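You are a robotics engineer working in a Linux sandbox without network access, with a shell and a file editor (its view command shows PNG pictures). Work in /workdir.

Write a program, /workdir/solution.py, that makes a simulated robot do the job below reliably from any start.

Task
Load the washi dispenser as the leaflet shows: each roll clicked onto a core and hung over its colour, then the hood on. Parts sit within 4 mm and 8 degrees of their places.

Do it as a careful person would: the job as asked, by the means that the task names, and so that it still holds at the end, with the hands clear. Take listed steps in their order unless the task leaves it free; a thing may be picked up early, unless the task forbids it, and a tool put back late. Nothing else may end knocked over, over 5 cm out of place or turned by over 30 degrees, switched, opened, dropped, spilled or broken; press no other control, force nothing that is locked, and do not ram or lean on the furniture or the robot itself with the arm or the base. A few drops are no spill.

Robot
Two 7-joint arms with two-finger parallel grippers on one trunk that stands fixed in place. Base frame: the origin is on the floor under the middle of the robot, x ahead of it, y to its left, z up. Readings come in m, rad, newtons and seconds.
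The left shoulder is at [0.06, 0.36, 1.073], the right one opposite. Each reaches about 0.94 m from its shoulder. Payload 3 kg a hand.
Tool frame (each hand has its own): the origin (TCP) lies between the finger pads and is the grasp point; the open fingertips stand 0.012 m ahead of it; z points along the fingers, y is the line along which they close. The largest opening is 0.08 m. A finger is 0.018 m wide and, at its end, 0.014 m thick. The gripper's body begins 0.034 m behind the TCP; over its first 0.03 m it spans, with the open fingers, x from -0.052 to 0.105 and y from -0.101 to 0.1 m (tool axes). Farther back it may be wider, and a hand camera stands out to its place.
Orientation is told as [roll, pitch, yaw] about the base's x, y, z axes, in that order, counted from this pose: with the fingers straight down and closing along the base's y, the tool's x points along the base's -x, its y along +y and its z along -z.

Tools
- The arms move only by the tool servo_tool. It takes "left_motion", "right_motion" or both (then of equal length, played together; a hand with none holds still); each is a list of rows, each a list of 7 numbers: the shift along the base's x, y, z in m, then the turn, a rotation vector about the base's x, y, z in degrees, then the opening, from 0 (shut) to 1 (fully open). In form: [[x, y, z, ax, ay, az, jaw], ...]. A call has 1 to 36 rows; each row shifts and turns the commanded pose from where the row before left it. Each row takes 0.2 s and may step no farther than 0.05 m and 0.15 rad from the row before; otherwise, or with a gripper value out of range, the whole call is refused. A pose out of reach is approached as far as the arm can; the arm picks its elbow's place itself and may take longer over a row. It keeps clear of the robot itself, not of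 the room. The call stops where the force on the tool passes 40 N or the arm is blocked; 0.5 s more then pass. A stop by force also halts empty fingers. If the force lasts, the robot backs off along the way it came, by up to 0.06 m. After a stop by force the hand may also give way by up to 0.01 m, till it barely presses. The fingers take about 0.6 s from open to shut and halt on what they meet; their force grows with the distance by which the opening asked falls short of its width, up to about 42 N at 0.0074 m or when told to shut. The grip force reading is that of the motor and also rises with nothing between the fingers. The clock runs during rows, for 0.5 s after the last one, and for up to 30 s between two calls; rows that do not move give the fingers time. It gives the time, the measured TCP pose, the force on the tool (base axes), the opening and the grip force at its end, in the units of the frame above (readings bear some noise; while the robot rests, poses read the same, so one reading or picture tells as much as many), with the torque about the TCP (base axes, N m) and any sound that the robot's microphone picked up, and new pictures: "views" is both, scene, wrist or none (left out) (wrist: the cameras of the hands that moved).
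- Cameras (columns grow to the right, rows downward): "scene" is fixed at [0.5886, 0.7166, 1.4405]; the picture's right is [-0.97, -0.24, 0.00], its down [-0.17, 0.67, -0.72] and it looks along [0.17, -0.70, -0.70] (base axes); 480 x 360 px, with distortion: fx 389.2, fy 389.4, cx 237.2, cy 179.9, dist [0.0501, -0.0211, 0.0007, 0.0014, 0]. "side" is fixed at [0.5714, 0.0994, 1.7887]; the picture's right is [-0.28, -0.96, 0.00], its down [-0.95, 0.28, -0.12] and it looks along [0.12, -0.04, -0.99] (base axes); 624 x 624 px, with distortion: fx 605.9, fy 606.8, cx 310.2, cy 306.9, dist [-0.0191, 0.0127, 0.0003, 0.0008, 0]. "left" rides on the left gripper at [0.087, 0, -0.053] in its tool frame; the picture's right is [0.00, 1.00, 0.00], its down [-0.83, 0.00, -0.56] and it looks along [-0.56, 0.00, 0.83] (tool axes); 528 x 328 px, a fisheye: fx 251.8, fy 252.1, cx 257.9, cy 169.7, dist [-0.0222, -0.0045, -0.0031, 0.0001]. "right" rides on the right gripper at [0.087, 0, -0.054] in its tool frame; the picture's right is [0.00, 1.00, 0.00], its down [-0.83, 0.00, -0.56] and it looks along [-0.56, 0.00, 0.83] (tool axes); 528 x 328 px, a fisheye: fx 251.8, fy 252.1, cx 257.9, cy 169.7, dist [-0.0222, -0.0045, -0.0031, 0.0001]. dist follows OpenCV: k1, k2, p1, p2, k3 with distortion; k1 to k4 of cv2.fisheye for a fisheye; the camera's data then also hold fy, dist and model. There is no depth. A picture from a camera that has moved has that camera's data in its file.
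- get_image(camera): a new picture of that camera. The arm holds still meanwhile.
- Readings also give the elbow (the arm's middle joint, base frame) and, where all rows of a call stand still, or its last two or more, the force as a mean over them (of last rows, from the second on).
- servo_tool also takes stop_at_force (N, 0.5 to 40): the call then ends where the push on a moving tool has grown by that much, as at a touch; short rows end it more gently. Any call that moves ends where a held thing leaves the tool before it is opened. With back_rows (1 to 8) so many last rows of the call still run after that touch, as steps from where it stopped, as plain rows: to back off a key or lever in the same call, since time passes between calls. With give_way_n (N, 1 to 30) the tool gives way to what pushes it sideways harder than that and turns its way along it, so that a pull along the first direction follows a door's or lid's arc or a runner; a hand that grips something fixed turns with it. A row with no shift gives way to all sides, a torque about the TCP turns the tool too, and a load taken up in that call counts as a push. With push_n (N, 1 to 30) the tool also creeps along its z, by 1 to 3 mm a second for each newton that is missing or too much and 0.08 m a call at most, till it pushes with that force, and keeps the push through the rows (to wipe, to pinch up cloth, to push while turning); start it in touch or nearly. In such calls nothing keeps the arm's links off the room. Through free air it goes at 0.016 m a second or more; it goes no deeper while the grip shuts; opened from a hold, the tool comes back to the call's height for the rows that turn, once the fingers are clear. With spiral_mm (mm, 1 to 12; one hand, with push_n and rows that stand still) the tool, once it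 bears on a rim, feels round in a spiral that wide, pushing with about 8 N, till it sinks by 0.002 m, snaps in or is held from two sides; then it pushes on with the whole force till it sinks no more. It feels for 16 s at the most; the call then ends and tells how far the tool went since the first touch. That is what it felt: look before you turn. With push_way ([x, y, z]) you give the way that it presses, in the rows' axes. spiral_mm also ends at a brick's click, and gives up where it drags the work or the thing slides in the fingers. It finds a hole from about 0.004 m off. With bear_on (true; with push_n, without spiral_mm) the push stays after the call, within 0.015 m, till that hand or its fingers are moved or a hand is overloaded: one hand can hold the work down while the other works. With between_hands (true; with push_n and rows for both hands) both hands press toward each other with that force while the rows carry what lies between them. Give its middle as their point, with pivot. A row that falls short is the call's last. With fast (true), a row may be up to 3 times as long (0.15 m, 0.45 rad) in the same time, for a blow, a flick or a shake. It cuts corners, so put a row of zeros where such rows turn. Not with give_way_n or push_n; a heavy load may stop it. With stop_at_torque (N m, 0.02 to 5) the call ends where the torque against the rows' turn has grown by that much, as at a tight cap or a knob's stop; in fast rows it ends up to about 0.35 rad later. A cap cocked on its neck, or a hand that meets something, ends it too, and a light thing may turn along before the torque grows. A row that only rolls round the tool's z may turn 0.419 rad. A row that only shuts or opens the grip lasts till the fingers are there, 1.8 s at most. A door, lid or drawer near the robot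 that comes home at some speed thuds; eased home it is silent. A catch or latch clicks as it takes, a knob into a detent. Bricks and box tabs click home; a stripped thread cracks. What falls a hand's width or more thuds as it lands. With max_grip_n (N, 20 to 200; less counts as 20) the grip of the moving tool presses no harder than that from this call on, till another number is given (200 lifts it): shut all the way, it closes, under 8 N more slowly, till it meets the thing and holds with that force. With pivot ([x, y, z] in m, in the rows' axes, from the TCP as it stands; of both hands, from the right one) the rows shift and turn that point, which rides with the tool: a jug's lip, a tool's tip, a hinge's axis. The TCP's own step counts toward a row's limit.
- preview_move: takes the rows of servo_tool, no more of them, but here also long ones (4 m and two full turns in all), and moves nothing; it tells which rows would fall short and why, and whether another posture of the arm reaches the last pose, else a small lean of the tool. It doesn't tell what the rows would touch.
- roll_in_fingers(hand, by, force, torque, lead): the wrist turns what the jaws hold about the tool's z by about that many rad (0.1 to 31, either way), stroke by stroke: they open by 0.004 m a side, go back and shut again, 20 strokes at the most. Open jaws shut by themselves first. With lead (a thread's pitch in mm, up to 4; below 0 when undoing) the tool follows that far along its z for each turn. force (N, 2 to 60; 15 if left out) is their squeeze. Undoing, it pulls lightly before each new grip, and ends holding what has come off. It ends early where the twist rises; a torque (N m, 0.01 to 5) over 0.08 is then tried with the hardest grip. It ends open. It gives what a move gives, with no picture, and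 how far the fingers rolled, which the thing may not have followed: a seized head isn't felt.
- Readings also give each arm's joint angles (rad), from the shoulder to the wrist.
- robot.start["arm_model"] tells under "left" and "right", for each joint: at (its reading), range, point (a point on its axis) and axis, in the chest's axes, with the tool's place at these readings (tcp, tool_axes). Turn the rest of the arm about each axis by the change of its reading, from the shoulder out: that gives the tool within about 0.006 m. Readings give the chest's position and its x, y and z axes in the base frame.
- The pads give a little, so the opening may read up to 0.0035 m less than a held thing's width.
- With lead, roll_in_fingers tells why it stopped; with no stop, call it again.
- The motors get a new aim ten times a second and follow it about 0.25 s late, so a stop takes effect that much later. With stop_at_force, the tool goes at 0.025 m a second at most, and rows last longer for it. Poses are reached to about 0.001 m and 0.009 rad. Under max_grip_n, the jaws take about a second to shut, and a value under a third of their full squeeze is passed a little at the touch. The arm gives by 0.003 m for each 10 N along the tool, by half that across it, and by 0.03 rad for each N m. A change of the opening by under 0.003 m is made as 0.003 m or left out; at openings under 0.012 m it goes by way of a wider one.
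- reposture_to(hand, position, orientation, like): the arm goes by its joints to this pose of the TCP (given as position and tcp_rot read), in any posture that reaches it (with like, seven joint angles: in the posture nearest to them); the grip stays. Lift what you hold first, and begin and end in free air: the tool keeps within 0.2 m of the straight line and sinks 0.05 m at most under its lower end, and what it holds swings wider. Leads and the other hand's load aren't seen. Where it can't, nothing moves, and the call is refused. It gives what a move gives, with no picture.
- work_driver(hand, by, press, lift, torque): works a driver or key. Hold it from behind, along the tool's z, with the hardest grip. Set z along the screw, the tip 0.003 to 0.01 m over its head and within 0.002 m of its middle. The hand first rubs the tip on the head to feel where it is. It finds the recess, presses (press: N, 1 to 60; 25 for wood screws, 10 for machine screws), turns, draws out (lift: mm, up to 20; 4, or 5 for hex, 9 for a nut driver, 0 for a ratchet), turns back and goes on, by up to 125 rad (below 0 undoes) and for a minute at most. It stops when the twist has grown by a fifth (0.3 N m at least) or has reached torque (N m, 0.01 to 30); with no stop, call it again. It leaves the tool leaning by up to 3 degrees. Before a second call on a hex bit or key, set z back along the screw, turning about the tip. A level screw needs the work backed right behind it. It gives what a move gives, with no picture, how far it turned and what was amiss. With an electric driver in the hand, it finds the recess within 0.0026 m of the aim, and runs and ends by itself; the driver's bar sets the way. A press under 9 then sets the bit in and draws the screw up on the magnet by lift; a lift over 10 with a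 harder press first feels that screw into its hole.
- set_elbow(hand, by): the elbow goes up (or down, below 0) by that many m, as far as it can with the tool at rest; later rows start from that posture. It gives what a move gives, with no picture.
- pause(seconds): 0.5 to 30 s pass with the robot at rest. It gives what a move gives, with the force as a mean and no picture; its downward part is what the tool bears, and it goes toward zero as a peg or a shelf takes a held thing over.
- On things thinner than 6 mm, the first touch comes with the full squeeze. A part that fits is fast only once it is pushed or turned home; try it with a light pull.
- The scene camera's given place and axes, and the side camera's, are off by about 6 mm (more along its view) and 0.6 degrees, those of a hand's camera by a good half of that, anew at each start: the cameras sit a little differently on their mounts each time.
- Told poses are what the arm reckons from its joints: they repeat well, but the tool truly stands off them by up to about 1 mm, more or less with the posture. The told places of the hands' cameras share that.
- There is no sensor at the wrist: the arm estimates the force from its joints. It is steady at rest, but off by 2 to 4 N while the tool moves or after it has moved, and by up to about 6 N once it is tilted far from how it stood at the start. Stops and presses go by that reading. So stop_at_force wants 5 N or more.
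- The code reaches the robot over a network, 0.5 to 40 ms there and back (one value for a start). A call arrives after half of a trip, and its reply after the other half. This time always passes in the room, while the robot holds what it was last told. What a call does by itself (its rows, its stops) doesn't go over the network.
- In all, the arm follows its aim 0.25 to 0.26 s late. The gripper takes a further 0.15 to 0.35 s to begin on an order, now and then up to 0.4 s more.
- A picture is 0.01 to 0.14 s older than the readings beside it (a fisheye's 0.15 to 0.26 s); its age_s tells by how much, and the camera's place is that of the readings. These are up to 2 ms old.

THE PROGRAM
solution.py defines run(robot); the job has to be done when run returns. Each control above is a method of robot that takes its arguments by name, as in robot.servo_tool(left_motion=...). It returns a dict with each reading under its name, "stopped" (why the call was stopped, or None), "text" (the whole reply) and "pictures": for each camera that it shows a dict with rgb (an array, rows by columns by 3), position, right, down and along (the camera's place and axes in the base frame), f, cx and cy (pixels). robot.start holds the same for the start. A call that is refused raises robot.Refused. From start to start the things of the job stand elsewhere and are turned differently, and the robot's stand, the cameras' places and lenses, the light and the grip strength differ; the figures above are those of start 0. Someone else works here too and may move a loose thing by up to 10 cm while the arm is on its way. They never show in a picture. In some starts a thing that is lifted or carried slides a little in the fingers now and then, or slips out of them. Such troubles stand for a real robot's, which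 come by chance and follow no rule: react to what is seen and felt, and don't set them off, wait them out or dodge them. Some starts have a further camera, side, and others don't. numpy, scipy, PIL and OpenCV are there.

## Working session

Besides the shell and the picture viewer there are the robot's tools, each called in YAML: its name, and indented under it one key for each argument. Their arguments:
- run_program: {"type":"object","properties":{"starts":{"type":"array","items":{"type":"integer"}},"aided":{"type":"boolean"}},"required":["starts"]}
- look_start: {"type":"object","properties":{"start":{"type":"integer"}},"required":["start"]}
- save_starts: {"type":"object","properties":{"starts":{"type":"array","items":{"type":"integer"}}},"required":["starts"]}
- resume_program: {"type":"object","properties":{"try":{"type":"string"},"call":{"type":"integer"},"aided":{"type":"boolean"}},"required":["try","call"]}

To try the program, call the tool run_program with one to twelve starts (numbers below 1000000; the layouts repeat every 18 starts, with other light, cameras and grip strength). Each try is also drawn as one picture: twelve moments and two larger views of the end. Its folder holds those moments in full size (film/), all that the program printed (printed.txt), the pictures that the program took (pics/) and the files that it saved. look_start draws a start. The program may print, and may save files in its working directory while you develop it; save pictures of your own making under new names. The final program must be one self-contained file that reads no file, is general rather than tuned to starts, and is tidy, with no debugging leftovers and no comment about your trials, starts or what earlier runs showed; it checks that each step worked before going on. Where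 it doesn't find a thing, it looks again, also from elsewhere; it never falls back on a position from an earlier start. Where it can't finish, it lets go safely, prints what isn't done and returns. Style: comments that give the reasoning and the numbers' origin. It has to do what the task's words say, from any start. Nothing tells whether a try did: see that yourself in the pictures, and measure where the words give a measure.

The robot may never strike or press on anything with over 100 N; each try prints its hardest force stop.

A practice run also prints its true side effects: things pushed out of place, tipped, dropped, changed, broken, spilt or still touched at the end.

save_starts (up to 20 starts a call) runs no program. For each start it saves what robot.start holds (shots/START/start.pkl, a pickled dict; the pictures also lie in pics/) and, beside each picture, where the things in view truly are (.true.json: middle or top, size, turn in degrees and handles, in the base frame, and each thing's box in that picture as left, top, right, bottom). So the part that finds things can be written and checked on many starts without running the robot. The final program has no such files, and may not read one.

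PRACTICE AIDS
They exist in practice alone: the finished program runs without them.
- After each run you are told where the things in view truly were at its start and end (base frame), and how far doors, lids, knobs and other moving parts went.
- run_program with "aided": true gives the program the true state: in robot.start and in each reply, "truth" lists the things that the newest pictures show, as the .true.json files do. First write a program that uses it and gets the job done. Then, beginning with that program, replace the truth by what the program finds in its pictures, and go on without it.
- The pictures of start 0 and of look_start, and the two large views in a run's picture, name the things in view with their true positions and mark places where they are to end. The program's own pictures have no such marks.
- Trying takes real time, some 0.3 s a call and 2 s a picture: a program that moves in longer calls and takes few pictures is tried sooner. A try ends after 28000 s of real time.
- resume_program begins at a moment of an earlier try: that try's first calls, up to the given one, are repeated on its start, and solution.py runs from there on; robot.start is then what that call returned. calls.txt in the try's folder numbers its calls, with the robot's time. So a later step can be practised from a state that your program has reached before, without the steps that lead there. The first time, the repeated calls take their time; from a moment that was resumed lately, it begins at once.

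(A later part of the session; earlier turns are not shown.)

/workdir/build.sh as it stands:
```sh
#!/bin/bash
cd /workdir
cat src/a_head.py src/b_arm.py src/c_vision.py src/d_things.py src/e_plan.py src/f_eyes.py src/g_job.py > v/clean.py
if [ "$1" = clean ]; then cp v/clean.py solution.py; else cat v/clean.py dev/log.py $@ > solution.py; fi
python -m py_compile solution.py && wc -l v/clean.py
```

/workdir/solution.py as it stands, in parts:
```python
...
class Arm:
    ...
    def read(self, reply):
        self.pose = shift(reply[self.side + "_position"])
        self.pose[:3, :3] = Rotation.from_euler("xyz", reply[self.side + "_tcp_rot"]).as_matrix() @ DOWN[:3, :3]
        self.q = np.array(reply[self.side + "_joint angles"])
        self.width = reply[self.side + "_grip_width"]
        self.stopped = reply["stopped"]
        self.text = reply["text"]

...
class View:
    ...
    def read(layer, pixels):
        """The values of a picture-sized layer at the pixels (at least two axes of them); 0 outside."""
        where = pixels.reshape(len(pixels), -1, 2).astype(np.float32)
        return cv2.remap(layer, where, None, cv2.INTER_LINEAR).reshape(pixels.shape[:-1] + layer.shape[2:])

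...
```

run_program:
  starts: [55,56,57,62,65,66,67,68]
  aided: true

```text
start 55: the program ran to its end; ended at 902 s after 402 calls; force stops 1, the hardest at 40 N; side effects: none; picture: runs/023_start55/film.png
truly, at the start (base frame, m): tape core middle [0.54, 0.19, 0.79], turned 90.0 degrees; tape core middle [0.54, 0.268, 0.79], turned 90.0 degrees; tape core middle [0.54, 0.346, 0.79], turned 90.0 degrees; tape core middle [0.63, 0.19, 0.79], turned 90.0 degrees; tape core middle [0.63, 0.268, 0.79], turned 90.0 degrees; tape core middle [0.63, 0.346, 0.79], turned 90.0 degrees; dust hood middle [0.772, 0.067, 0.786], turned 75.0 degrees; red washi roll middle [0.681, -0.231, 0.756], turned -135.0 degrees; orange washi roll middle [0.512, -0.235, 0.756], turned 10.0 degrees; yellow washi roll middle [0.475, -0.405, 0.747], turned 27.0 degrees; green washi roll middle [0.63, -0.296, 0.756], turned 90.0 degrees; blue washi roll middle [0.445, -0.067, 0.756], turned -129.0 degrees; purple washi roll middle [0.444, -0.215, 0.756], turned -25.0 degrees; washi dispenser middle [0.59, 0.025, 0.772], turned -90.0 degrees; loading board middle [0.59, 0.025, 0.76], turned -90.0 degrees
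truly, at the end (base frame, m): tape core middle [0.59, 0.102, 0.786], turned 0.0 degrees; tape core middle [0.59, 0.04, 0.786], turned 0.0 degrees; tape core middle [0.59, -0.022, 0.786], turned -1.0 degrees; tape core middle [0.589, 0.071, 0.786], turned -180.0 degrees; tape core middle [0.59, 0.008, 0.786], turned 0.0 degrees; tape core middle [0.59, -0.052, 0.786], turned -180.0 degrees; dust hood middle [0.589, 0.024, 0.795], turned 90.0 degrees; red washi roll middle [0.59, 0.102, 0.786], turned -180.0 degrees; orange washi roll middle [0.589, 0.071, 0.786], turned 0.0 degrees; yellow washi roll middle [0.59, 0.04, 0.786], turned 0.0 degrees; green washi roll middle [0.59, 0.008, 0.786], turned -180.0 degrees; blue washi roll middle [0.59, -0.022, 0.786], turned 179.0 degrees; purple washi roll middle [0.59, -0.052, 0.786], turned -180.0 degrees

start 56: the program ran to its end; ended at 856 s after 430 calls; force stops 0; side effects: none; picture: runs/023_start56/film.png
truly, at the start (base frame, m): tape core middle [0.59, 0.24, 0.79], turned 90.0 degrees; tape core middle [0.59, 0.318, 0.79], turned 90.0 degrees; tape core middle [0.59, 0.396, 0.79], turned 90.0 degrees; tape core middle [0.68, 0.24, 0.79], turned 90.0 degrees; tape core middle [0.68, 0.318, 0.79], turned 90.0 degrees; tape core middle [0.68, 0.396, 0.79], turned 90.0 degrees; dust hood middle [0.818, -0.132, 0.786], turned 84.0 degrees; red washi roll middle [0.77, 0.096, 0.756], turned 63.0 degrees; orange washi roll middle [0.549, -0.235, 0.756], turned 71.0 degrees; yellow washi roll middle [0.659, -0.177, 0.756], turned 22.0 degrees; green washi roll middle [0.68, -0.246, 0.756], turned 90.0 degrees; blue washi roll middle [0.56, 0.098, 0.756], turned -29.0 degrees; purple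 washi roll middle [0.602, -0.383, 0.747], turned 82.0 degrees; washi dispenser middle [0.64, 0.075, 0.772], turned -90.0 degrees; loading board middle [0.64, 0.075, 0.76], turned -90.0 degrees
truly, at the end (base frame, m): tape core middle [0.64, 0.153, 0.786], turned -1.0 degrees; tape core middle [0.639, 0.121, 0.786], turned 0.0 degrees; tape core middle [0.64, -0.002, 0.786], turned -180.0 degrees; tape core middle [0.64, 0.091, 0.786], turned 180.0 degrees; tape core middle [0.64, 0.059, 0.786], turned 0.0 degrees; tape core middle [0.64, 0.029, 0.786], turned -180.0 degrees; dust hood middle [0.64, 0.075, 0.795], turned 90.0 degrees; red washi roll middle [0.64, 0.153, 0.786], turned -1.0 degrees; orange washi roll middle [0.639, 0.121, 0.786], turned 0.0 degrees; yellow washi roll middle [0.64, 0.091, 0.786], turned 0.0 degrees; green washi roll middle [0.64, 0.059, 0.786], turned 0.0 degrees; blue washi roll middle [0.64, 0.029, 0.786], turned 0.0 degrees; purple washi roll middle [0.64, -0.002, 0.786], turned -180.0 degrees

start 57: the program ran to its end; ended at 801 s after 402 calls; force stops 0; side effects: none; picture: runs/023_start57/film.png
truly, at the start (base frame, m): tape core middle [0.54, 0.14, 0.79], turned 90.0 degrees; tape core middle [0.54, 0.218, 0.79], turned 90.0 degrees; tape core middle [0.54, 0.296, 0.79], turned 90.0 degrees; tape core middle [0.63, 0.14, 0.79], turned 90.0 degrees; tape core middle [0.63, 0.218, 0.79], turned 90.0 degrees; tape core middle [0.63, 0.296, 0.79], turned 90.0 degrees; dust hood middle [0.464, 0.053, 0.788], turned -92.0 degrees; red washi roll middle [0.468, -0.204, 0.756], turned -81.0 degrees; orange washi roll middle [0.695, -0.168, 0.756], turned 65.0 degrees; yellow washi roll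 middle [0.52, -0.271, 0.756], turned -73.0 degrees; green washi roll middle [0.63, -0.346, 0.756], turned 90.0 degrees; blue washi roll middle [0.696, -0.243, 0.756], turned -23.0 degrees; purple washi roll middle [0.61, -0.483, 0.747], turned 175.0 degrees; washi dispenser middle [0.59, -0.025, 0.772], turned -90.0 degrees; loading board middle [0.59, -0.025, 0.76], turned -90.0 degrees
truly, at the end (base frame, m): tape core middle [0.59, -0.01, 0.786], turned 180.0 degrees; tape core middle [0.59, -0.041, 0.786], turned 180.0 degrees; tape core middle [0.59, -0.102, 0.786], turned 0.0 degrees; tape core middle [0.59, 0.052, 0.786], turned 180.0 degrees; tape core middle [0.59, 0.021, 0.786], turned 180.0 degrees; tape core middle [0.59, -0.072, 0.786], turned 180.0 degrees; dust hood middle [0.59, -0.025, 0.795], turned -90.0 degrees; red washi roll middle [0.59, 0.052, 0.786], turned 0.0 degrees; orange washi roll middle [0.59, 0.021, 0.786], turned 180.0 degrees; yellow washi roll middle [0.59, -0.01, 0.786], turned 0.0 degrees; green washi roll middle [0.59, -0.041, 0.786], turned 180.0 degrees; blue washi roll middle [0.59, -0.072, 0.786], turned 180.0 degrees; purple washi roll middle [0.59, -0.102, 0.786], turned 180.0 degrees

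start 62: the program ran to its end; ended at 5068 s after 1034 calls; force stops 0; side effects: none; picture: runs/023_start62/film.png
truly, at the start (base frame, m): tape core middle [0.54, 0.14, 0.79], turned 90.0 degrees; tape core middle [0.54, 0.218, 0.79], turned 90.0 degrees; tape core middle [0.54, 0.296, 0.79], turned 90.0 degrees; tape core middle [0.63, 0.14, 0.79], turned 90.0 degrees; tape core middle [0.63, 0.218, 0.79], turned 90.0 degrees; tape core middle [0.63, 0.296, 0.79], turned 90.0 degrees; dust hood middle [0.742, -0.34, 0.785], turned 77.0 degrees; red washi roll middle [0.444, -0.36, 0.756], turned -149.0 degrees; orange washi roll middle [0.498, -0.027, 0.756], turned -34.0 degrees; yellow washi roll middle [0.757, -0.073, 0.753], turned 64.0 degrees; green washi roll middle [0.63, -0.346, 0.756], turned 90.0 degrees; blue washi roll middle [0.717, -0.187, 0.756], turned 11.0 degrees; purple washi roll middle [0.67, 0.062, 0.756], turned -178.0 degrees; washi dispenser middle [0.59, -0.025, 0.772], turned -90.0 degrees; loading board middle [0.59, -0.025, 0.76], turned -90.0 degrees; dispenser leaflet middle [0.913, -0.058, 0.873], turned -88.0 degrees
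truly, at the end (base frame, m): tape core middle [0.589, 0.054, 0.786], turned 0.0 degrees; tape core middle [0.589, -0.008, 0.786], turned 0.0 degrees; tape core middle [0.589, -0.071, 0.786], turned -180.0 degrees; tape core middle [0.589, 0.023, 0.786], turned 0.0 degrees; tape core middle [0.589, -0.04, 0.786], turned 0.0 degrees; tape core middle [0.589, -0.101, 0.786], turned -1.0 degrees; dust hood middle [0.683, -0.065, 0.785], turned 76.0 degrees; red washi roll middle [0.589, 0.054, 0.786], turned -180.0 degrees; orange washi roll middle [0.589, 0.023, 0.786], turned -180.0 degrees; yellow washi roll middle [0.589, -0.008, 0.786], turned 0.0 degrees; green washi roll middle [0.589, -0.04, 0.786], turned 0.0 degrees; blue washi roll middle [0.589, -0.071, 0.786], turned 0.0 degrees; purple washi roll middle [0.589, -0.101, 0.786], turned -1.0 degrees
Not finished: no grip gets at the hood. Not in place: hood.

start 65: the program ran to its end; ended at 1929 s after 628 calls; force stops 0; side effects: none; picture: runs/023_start65/film.png
truly, at the start (base frame, m): tape core middle [0.59, 0.24, 0.79], turned 90.0 degrees; tape core middle [0.59, 0.318, 0.79], turned 90.0 degrees; tape core middle [0.59, 0.396, 0.79], turned 90.0 degrees; tape core middle [0.68, 0.24, 0.79], turned 90.0 degrees; tape core middle [0.68, 0.318, 0.79], turned 90.0 degrees; tape core middle [0.68, 0.396, 0.79], turned 90.0 degrees; dust hood middle [0.775, 0.171, 0.788], turned 76.0 degrees; red washi roll middle [0.511, 0.095, 0.756], turned 119.0 degrees; orange washi roll middle [0.762, -0.092, 0.756], turned 99.0 degrees; yellow washi roll middle [0.542, -0.219, 0.756], turned 80.0 degrees; green washi roll middle [0.68, -0.246, 0.756], turned 90.0 degrees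; blue washi roll middle [0.553, 0.022, 0.756], turned 23.0 degrees; purple washi roll middle [0.497, -0.089, 0.756], turned 45.0 degrees; washi dispenser middle [0.64, 0.075, 0.772], turned -90.0 degrees; loading board middle [0.64, 0.075, 0.76], turned -90.0 degrees
truly, at the end (base frame, m): tape core middle [0.64, 0.153, 0.786], turned 0.0 degrees; tape core middle [0.64, 0.091, 0.786], turned 0.0 degrees; tape core middle [0.64, -0.003, 0.786], turned 180.0 degrees; tape core middle [0.64, 0.121, 0.786], turned 0.0 degrees; tape core middle [0.64, 0.06, 0.786], turned 0.0 degrees; tape core middle [0.64, 0.028, 0.786], turned -180.0 degrees; dust hood middle [0.883, 0.118, 0.776], turned 90.0 degrees; red washi roll middle [0.64, 0.153, 0.786], turned 0.0 degrees; orange washi roll middle [0.64, 0.121, 0.786], turned 0.0 degrees; yellow washi roll middle [0.64, 0.091, 0.786], turned 0.0 degrees; green washi roll middle [0.64, 0.06, 0.786], turned -180.0 degrees; blue washi roll middle [0.64, 0.028, 0.786], turned 0.0 degrees; purple washi roll middle [0.64, -0.003, 0.786], turned 180.0 degrees
Not finished: the hood was not found. Not in place: hood.

start 66: the program ran to its end; ended at 801 s after 377 calls; force stops 0; side effects: none; picture: runs/023_start66/film.png
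truly, at the start (base frame, m): tape core middle [0.54, 0.19, 0.79], turned 90.0 degrees; tape core middle [0.54, 0.268, 0.79], turned 90.0 degrees; tape core middle [0.54, 0.346, 0.79], turned 90.0 degrees; tape core middle [0.63, 0.19, 0.79], turned 90.0 degrees; tape core middle [0.63, 0.268, 0.79], turned 90.0 degrees; tape core middle [0.63, 0.346, 0.79], turned 90.0 degrees; dust hood middle [0.7, 0.025, 0.788], turned -90.0 degrees; red washi roll middle [0.467, -0.034, 0.756], turned 53.0 degrees; orange washi roll middle [0.538, -0.431, 0.747], turned 141.0 degrees; yellow washi roll middle [0.717, -0.151, 0.756], turned -110.0 degrees; green washi roll middle [0.63, -0.296, 0.756], turned 90.0 degrees; blue washi roll middle [0.462, -0.159, 0.756], turned 152.0 degrees; purple washi roll middle [0.493, -0.245, 0.756], turned -100.0 degrees; washi dispenser middle [0.59, 0.025, 0.772], turned -90.0 degrees; loading board middle [0.59, 0.025, 0.76], turned -90.0 degrees
truly, at the end (base frame, m): tape core middle [0.589, 0.102, 0.786], turned 0.0 degrees; tape core middle [0.59, 0.041, 0.786], turned 0.0 degrees; tape core middle [0.59, -0.022, 0.786], turned -1.0 degrees; tape core middle [0.59, 0.071, 0.786], turned 0.0 degrees; tape core middle [0.59, 0.009, 0.786], turned 0.0 degrees; tape core middle [0.59, -0.053, 0.786], turned -179.0 degrees; dust hood middle [0.59, 0.025, 0.795], turned -90.0 degrees; red washi roll middle [0.589, 0.102, 0.786], turned 0.0 degrees; orange washi roll middle [0.59, 0.071, 0.786], turned 180.0 degrees; yellow washi roll middle [0.59, 0.041, 0.786], turned 180.0 degrees; green washi roll middle [0.59, 0.009, 0.786], turned 0.0 degrees; blue washi roll middle [0.59, -0.022, 0.786], turned -1.0 degrees; purple washi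 roll middle [0.59, -0.053, 0.786], turned 1.0 degrees

start 67: the program ran to its end; ended at 776 s after 394 calls; force stops 0; side effects: none; picture: runs/023_start67/film.png
truly, at the start (base frame, m): tape core middle [0.49, 0.14, 0.79], turned 90.0 degrees; tape core middle [0.49, 0.218, 0.79], turned 90.0 degrees; tape core middle [0.49, 0.296, 0.79], turned 90.0 degrees; tape core middle [0.58, 0.14, 0.79], turned 90.0 degrees; tape core middle [0.58, 0.218, 0.79], turned 90.0 degrees; tape core middle [0.58, 0.296, 0.79], turned 90.0 degrees; dust hood middle [0.734, -0.112, 0.784], turned 89.0 degrees; red washi roll middle [0.505, -0.299, 0.756], turned 141.0 degrees; orange washi roll middle [0.453, 0.058, 0.756], turned 56.0 degrees; yellow washi roll middle [0.399, -0.195, 0.756], turned -151.0 degrees; green washi roll middle [0.58, -0.346, 0.756], turned 90.0 degrees; blue washi roll middle [0.401, -0.379, 0.756], turned 123.0 degrees; purple washi roll middle [0.616, -0.444, 0.747], turned -38.0 degrees; washi dispenser middle [0.54, -0.025, 0.772], turned -90.0 degrees; loading board middle [0.54, -0.025, 0.76], turned -90.0 degrees
truly, at the end (base frame, m): tape core middle [0.541, 0.021, 0.786], turned 0.0 degrees; tape core middle [0.541, -0.009, 0.786], turned 1.0 degrees; tape core middle [0.54, -0.072, 0.786], turned 0.0 degrees; tape core middle [0.541, 0.053, 0.786], turned 180.0 degrees; tape core middle [0.54, -0.041, 0.786], turned -180.0 degrees; tape core middle [0.541, -0.103, 0.786], turned 0.0 degrees; dust hood middle [0.541, -0.025, 0.795], turned 90.0 degrees; red washi roll middle [0.541, 0.053, 0.786], turned 0.0 degrees; orange washi roll middle [0.541, 0.021, 0.786], turned 0.0 degrees; yellow washi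 roll middle [0.541, -0.009, 0.786], turned -179.0 degrees; green washi roll middle [0.54, -0.041, 0.786], turned -180.0 degrees; blue washi roll middle [0.54, -0.072, 0.786], turned 0.0 degrees; purple washi roll middle [0.541, -0.103, 0.786], turned -180.0 degrees

start 68: the program ran to its end; ended at 953 s after 446 calls; force stops 0; side effects: none; picture: runs/023_start68/film.png
truly, at the start (base frame, m): tape core middle [0.69, 0.19, 0.79], turned 90.0 degrees; tape core middle [0.69, 0.268, 0.79], turned 90.0 degrees; tape core middle [0.69, 0.346, 0.79], turned 90.0 degrees; tape core middle [0.78, 0.19, 0.79], turned 90.0 degrees; tape core middle [0.78, 0.268, 0.79], turned 90.0 degrees; tape core middle [0.78, 0.346, 0.79], turned 90.0 degrees; dust hood middle [0.6, 0.019, 0.788], turned 99.0 degrees; red washi roll middle [0.811, -0.125, 0.756], turned 177.0 degrees; orange washi roll middle [0.72, -0.234, 0.756], turned -90.0 degrees; yellow washi roll middle [0.87, -0.257, 0.756], turned -128.0 degrees; green washi roll middle [0.78, -0.296, 0.756], turned 90.0 degrees; blue washi roll middle [0.627, -0.395, 0.747], turned -36.0 degrees; purple washi roll middle [0.649, -0.308, 0.756], turned 67.0 degrees; washi dispenser middle [0.74, 0.025, 0.772], turned -90.0 degrees; loading board middle [0.74, 0.025, 0.76], turned -90.0 degrees
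truly, at the end (base frame, m): tape core middle [0.739, 0.103, 0.786], turned 0.0 degrees; tape core middle [0.74, 0.041, 0.786], turned 0.0 degrees; tape core middle [0.74, -0.052, 0.786], turned 0.0 degrees; tape core middle [0.74, 0.071, 0.786], turned 0.0 degrees; tape core middle [0.739, 0.009, 0.786], turned -180.0 degrees; tape core middle [0.739, -0.022, 0.786], turned -180.0 degrees; dust hood middle [0.74, 0.025, 0.795], turned 90.0 degrees; red washi roll middle [0.739, 0.103, 0.786], turned -180.0 degrees; orange washi roll middle [0.74, 0.071, 0.786], turned 0.0 degrees; yellow washi roll middle [0.74, 0.041, 0.786], turned -180.0 degrees; green washi roll middle [0.739, 0.009, 0.786], turned -180.0 degrees; blue washi roll middle [0.739, -0.022, 0.786], turned 0.0 degrees; purple washi roll middle [0.74, -0.052, 0.786], turned 0.0 degrees
```

```bash
cd /workdir; for s in 55 62 65; do echo == $s; n=$(grep -n "PLAN.*hood" runs/023_start$s/log.txt | head -1 | cut -d: -f1); tail -n +$n runs/023_start$s/log.txt | grep -v -E "^  view|hung|confirm .* roll True|confirm dispenser True|play .* 1 (12 )?aim" | sed 's/^ *//' | cut -c1-170 | head -24; done; grep -n -i "40 N\|passed\|overload" runs/023_start55/log.txt | cut -c1-250
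```

```text
== 55
PLAN t=574 cover hood 0.2s BY_KNOB left cost 1.8 (0.776 0.067 0.820 yaw -15 th 6 sl -2) -> (0.590 0.025 0.830 yaw -0 th -0 sl 0) h 0.895
confirm hood True ag 0.77 sight 0.97 (0.7755 0.0673 0.8186 t6) moved 0.2 mm 0.0 deg err [-0.2  0.4 -0.2] tilt 6 dyaw -0.3
!!! STRESS drop hood  row 11 of 14 [0.595 0.026 0.895]
!!! missing after bring hood
search hood 30.7s (0.5750 0.0413 0.7741 t11) ag 0.47 sight 1.00 ev 72 err [-209.5   -3.4  -31.2] tilt 90 dyaw -4.4 !!! ([0.791, 0.044, 0.773], 90)
search hood 17.9s None ([0.791, 0.044, 0.773], 90)
search hood 15.6s (0.7694 0.0397 0.7635 t92) ag 0.80 sight 0.53 ev 78 err [10.7  2.5 -8.5] tilt 90 dyaw 8.2 !!! ([0.791, 0.044, 0.773], 90)
search hood 11.1s (0.7614 0.0434 0.7699 t79) ag 0.49 sight 0.90 ev 152 err [ 2.8  0.  -9.1] tilt 90 dyaw -3.3 !!! ([0.791, 0.044, 0.773], 90)
confirm hood True ag 0.80 sight 0.73 (0.7589 0.0421 0.7743 t90) moved 5.2 mm 11.1 deg err [0.8 0.4 1.4] tilt 90 dyaw -0.1
PLAN t=702 cover hood 0.1s BY_KNOB left cost 8.6 (0.754 0.042 0.779 yaw -176 th 45 sl -0) -> (0.594 0.025 0.833 yaw -180 th -45 sl 0) h 0.908
confirm hood True ag 0.86 sight 0.80 (0.7590 0.0422 0.7743 t90) moved 0.1 mm 0.1 deg err [0.9 0.4 1.4] tilt 90 dyaw -0.2
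!!! STRESS drop hood  row 19 of 25 [0.608 0.027 0.908]
!!! missing after bring hood
search hood 34.2s (0.6062 0.0427 0.7803 t8) ag 0.41 sight 1.00 ev 36 err [-205.1    8.6  -25.4] tilt 90 dyaw -1.7 !!! ([0.816, 0.034, 0.773], 90)
search hood 15.9s None ([0.816, 0.034, 0.773], 90)
search hood 20.8s (0.7912 0.0349 0.7791 t84) ag 0.84 sight 0.47 ev 78 err [8.  1.5 2.6] tilt 90 dyaw -0.9 !!! ([0.816, 0.034, 0.773], 90)
search hood 16.8s (0.7848 0.0332 0.7716 t84) ag 0.51 sight 0.94 ev 168 err [ 1.6 -0.  -4.9] tilt 90 dyaw -1.2 !!! ([0.816, 0.034, 0.773], 90)
confirm hood True ag 0.65 sight 0.88 (0.7845 0.0328 0.7721 t91) moved 0.7 mm 7.1 deg err [ 1.5 -0.2 -0.4] tilt 90 dyaw -0.3
PLAN t=852 cover hood 0.1s BY_KNOB left cost 8.6 (0.780 0.033 0.777 yaw -178 th 46 sl -0) -> (0.594 0.025 0.833 yaw -180 th -45 sl -0) h 0.908
confirm hood True ag 0.70 sight 0.91 (0.7836 0.0333 0.7744 t90) moved 2.6 mm 0.6 deg err [0.6 0.1 1.6] tilt 90 dyaw -0.5
in_hand hood ag 0.58 slid [-0.2 -0.7 -0.3] turned 0.3 err [ 1.3 -0.7 -0.7] tilt 0 dyaw -0.1
play left 3 6 aim [0.5952 0.0254 0.8291] err [-0.3 -0.1  8.2] F [0.6, -0.7, -1.2] w 0.0191 ['stopped in row 3 (left hand): the force on the tool changed by as much as was
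lower 4.2 !!!
in_hand hood ag 0.58 slid [0.9 0.7 0.9] turned 1.5 err [0.8 0.4 0.3] tilt 0 dyaw 0.8
== 62
PLAN t=602 cover hood 0.3s BY_KNOB right cost 1.3 (0.747 -0.341 0.819 yaw -13 th 8 sl 1) -> (0.589 -0.024 0.830 yaw 0 th -0 sl 0) h 0.895
confirm hood True ag 0.75 sight 0.98 (0.7465 -0.3407 0.8174 t8) moved 0.2 mm 0.1 deg err [-0.8  0.8 -0.2] tilt 8 dyaw 0.3
!!! STRESS drop hood  row 17 of 22 [ 0.601 -0.047  0.895]
!!! missing after bring hood
search hood 37.9s (0.6548 -0.0609 0.8130 t11) ag 0.42 sight 0.75 ev 28 err [-22.1   4.   -4.4] tilt 141 dyaw 13.7 !!! ([0.683, -0.065, 0.785], 141)
search hood 28.5s None ([0.683, -0.065, 0.785], 141)
search hood 33.2s (0.6928 -0.0612 0.7756 t26) ag 0.48 sight 0.93 ev 50 err [ -2.7  10.8 -39.1] tilt 141 dyaw 6.7 !!! ([0.683, -0.065, 0.785], 141)
search hood 33.3s (0.8437 -0.1466 0.7786 t69) ag 0.60 sight 0.60 ev 116 err [190.2 -90.7 -18.1] tilt 141 dyaw 1.2 !!! ([0.683, -0.065, 0.785], 141)
confirm hood !!! LOST ag 0.38 sight 0.84 (0.8437 -0.1466 0.7786 t69) ([0.683, -0.065, 0.785], 141)
search hood 15.5s None ([0.683, -0.065, 0.785], 141)
search hood 18.3s None ([0.683, -0.065, 0.785], 141)
search hood 25.7s None ([0.683, -0.065, 0.785], 141)
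search hood 13.5s (0.5845 -0.0058 0.7962 t5) ag 0.58 sight 1.00 ev 125 err [-101.4   59.6  -21.6] tilt 141 dyaw 13.8 !!! ([0.683, -0.065, 0.785], 141)
search hood 13.0s None ([0.683, -0.065, 0.785], 141)
search hood 16.6s None ([0.683, -0.065, 0.785], 141)
search hood 14.2s None ([0.683, -0.065, 0.785], 141)
search hood 31.0s (0.6953 -0.0575 0.7707 t82) ag 0.58 sight 1.00 ev 42 err [-20.4   7.6 -19. ] tilt 141 dyaw 18.0 !!! ([0.683, -0.065, 0.785], 141)
search hood 27.1s None ([0.683, -0.065, 0.785], 141)
search hood 4.5s (0.5886 0.0940 0.7824 t16) ag 0.41 sight 0.88 ev 16 err [-103.5  160.2  -34.3] tilt 141 dyaw 10.8 !!! ([0.683, -0.065, 0.785], 141)
search hood 13.2s None ([0.683, -0.065, 0.785], 141)
search hood 27.2s (0.5446 -0.0096 0.8072 t79) ag 0.66 sight 0.61 ev 82 err [-106.1   55.3   15.6] tilt 141 dyaw 13.9 !!! ([0.683, -0.065, 0.785], 141)
search hood 21.3s (0.6819 -0.0636 0.7794 t78) ag 0.54 sight 0.79 ev 104 err [ 19.8 -23.2 -12.7] tilt 141 dyaw -30.2 !!! ([0.683, -0.065, 0.785], 141)
confirm hood !!! LOST ag 0.49 sight 1.00 (0.6819 -0.0636 0.7794 t78) ([0.683, -0.065, 0.785], 141)
search hood 17.4s (0.5966 -0.0130 0.8135 t26) ag 0.47 sight 1.00 ev 90 err [-86.8  37.5  -1.1] tilt 141 dyaw 10.2 !!! ([0.683, -0.065, 0.785], 141)
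== 65
PLAN t=642 cover hood 0.4s BY_KNOB left cost 1.1 (0.775 0.171 0.823 yaw -14 th 0 sl 0) -> (0.640 0.075 0.830 yaw -0 th 0 sl 0) h 0.895
confirm hood True ag 0.74 sight 0.97 (0.7745 0.1712 0.8217 t0) moved 0.2 mm 0.0 deg err [-0.7  0.3  0.7] tilt 0 dyaw -0.3
!!! STRESS drop hood  row 7 of 13 [0.696 0.115 0.895]
!!! missing after bring hood
search hood 8.7s (0.7207 0.1217 0.8219 t2) ag 0.80 sight 0.72 ev 161 err [-1.1  0.4  1. ] tilt 0 dyaw -0.6 ([0.723, 0.121, 0.788], 0)
search hood 6.6s (0.7221 0.1202 0.8213 t0) ag 0.76 sight 0.99 ev 413 err [-0.9 -0.6  0.3] tilt 0 dyaw -0.2 ([0.723, 0.121, 0.788], 0)
confirm hood True ag 0.66 sight 0.95 (0.7226 0.1208 0.8214 t0) moved 0.8 mm 0.5 deg err [-0.6 -0.2  0.4] tilt 0 dyaw -0.4
PLAN t=699 cover hood 0.4s BY_KNOB left cost 1.0 (0.723 0.121 0.823 yaw 2 th 0 sl 0) -> (0.640 0.075 0.830 yaw -0 th 0 sl -0) h 0.895
confirm hood True ag 0.66 sight 0.97 (0.7224 0.1207 0.8216 t0) moved 0.4 mm 0.2 deg err [-0.8 -0.3  0.6] tilt 0 dyaw -0.3
!!! STRESS drop hood  row 4 of 9 [0.693 0.105 0.895]
!!! missing after bring hood
search hood 15.8s (0.6293 0.0925 0.7745 t6) ag 0.49 sight 1.00 ev 74 err [-250.5  -26.9  -34.3] tilt 141 dyaw -0.7 !!! ([0.883, 0.118, 0.776], 141)
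search hood 11.6s None ([0.883, 0.118, 0.776], 141)
search hood 26.0s (0.8315 0.1173 0.7868 t88) ag 0.54 sight 0.57 ev 39 err [-18.6   1.3   9.8] tilt 141 dyaw 2.9 !!! ([0.883, 0.118, 0.776], 141)
search hood 5.4s None ([0.883, 0.118, 0.776], 141)
search hood 25.5s (0.6268 0.0916 0.7944 t6) ag 0.51 sight 0.89 ev 89 err [-252.7  -26.1  -14.4] tilt 141 dyaw -0.2 !!! ([0.883, 0.118, 0.776], 141)
search hood 26.6s None ([0.883, 0.118, 0.776], 141)
search hood 22.4s (0.6340 0.0905 0.7996 t3) ag 0.58 sight 1.00 ev 128 err [-250.9  -27.    -9.4] tilt 141 dyaw 0.1 !!! ([0.883, 0.118, 0.776], 141)
search hood 17.3s None ([0.883, 0.118, 0.776], 141)
search hood 20.8s (0.8183 0.0596 0.8155 t83) ag 0.53 sight 0.48 ev 28 err [-32.  -55.8  35.3] tilt 141 dyaw 3.3 !!! ([0.883, 0.118, 0.776], 141)
search hood 4.4s (0.8618 0.1176 0.7539 t81) ag 0.44 sight 0.88 ev 70 err [  9.   11.8 -27.3] tilt 141 dyaw 18.0 !!! ([0.883, 0.118, 0.776], 141)
confirm hood !!! LOST ag 0.53 sight 0.69 (0.8618 0.1176 0.7539 t81) ([0.883, 0.118, 0.776], 141)
search hood 15.9s (0.6308 0.0878 0.7935 t23) ag 0.45 sight 0.82 ev 46 err [-251.8  -43.3  -12.8] tilt 141 dyaw 6.2 !!! ([0.883, 0.118, 0.776], 141)
search hood 22.4s None ([0.883, 0.118, 0.776], 141)
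222:      play left 1 23 aim [0.6293 0.3463 0.7797] err [ 1.4 -0.3 12.5] F [0.4, -0.2, -0.5] w 0.0432 ['heard: snap', 'stopped in row 1 (left hand): the force on the tool passed its limit at 40 N (the readings'] 
```

```bash
cd /workdir && ./build.sh clean && wc -l solution.py && python3 -c "import ast;ast.parse(open('solution.py').read())" && awk 'length>120{print FILENAME": "FNR": "length}' solution.py; grep -n -i "truth\|debug\|open(\|pickle\|imwrite\|start 0\|trial\|earlier" solution.py | head -20
```

```text
1684 v/clean.py
1684 solution.py
solution.py: 316: 121
solution.py: 389: 122
solution.py: 403: 121
solution.py: 479: 131
solution.py: 512: 121
solution.py: 582: 124
solution.py: 587: 122
solution.py: 670: 124
solution.py: 844: 121
solution.py: 973: 127
solution.py: 1019: 121
solution.py: 1125: 121
solution.py: 1141: 122
solution.py: 1309: 123
solution.py: 1327: 124
solution.py: 1558: 122
solution.py: 1616: 121
574:    def misses(trial):
575:        return np.concatenate([[], *(each.misses(guess @ nudge(trial * spread)) for each in edges)])
```

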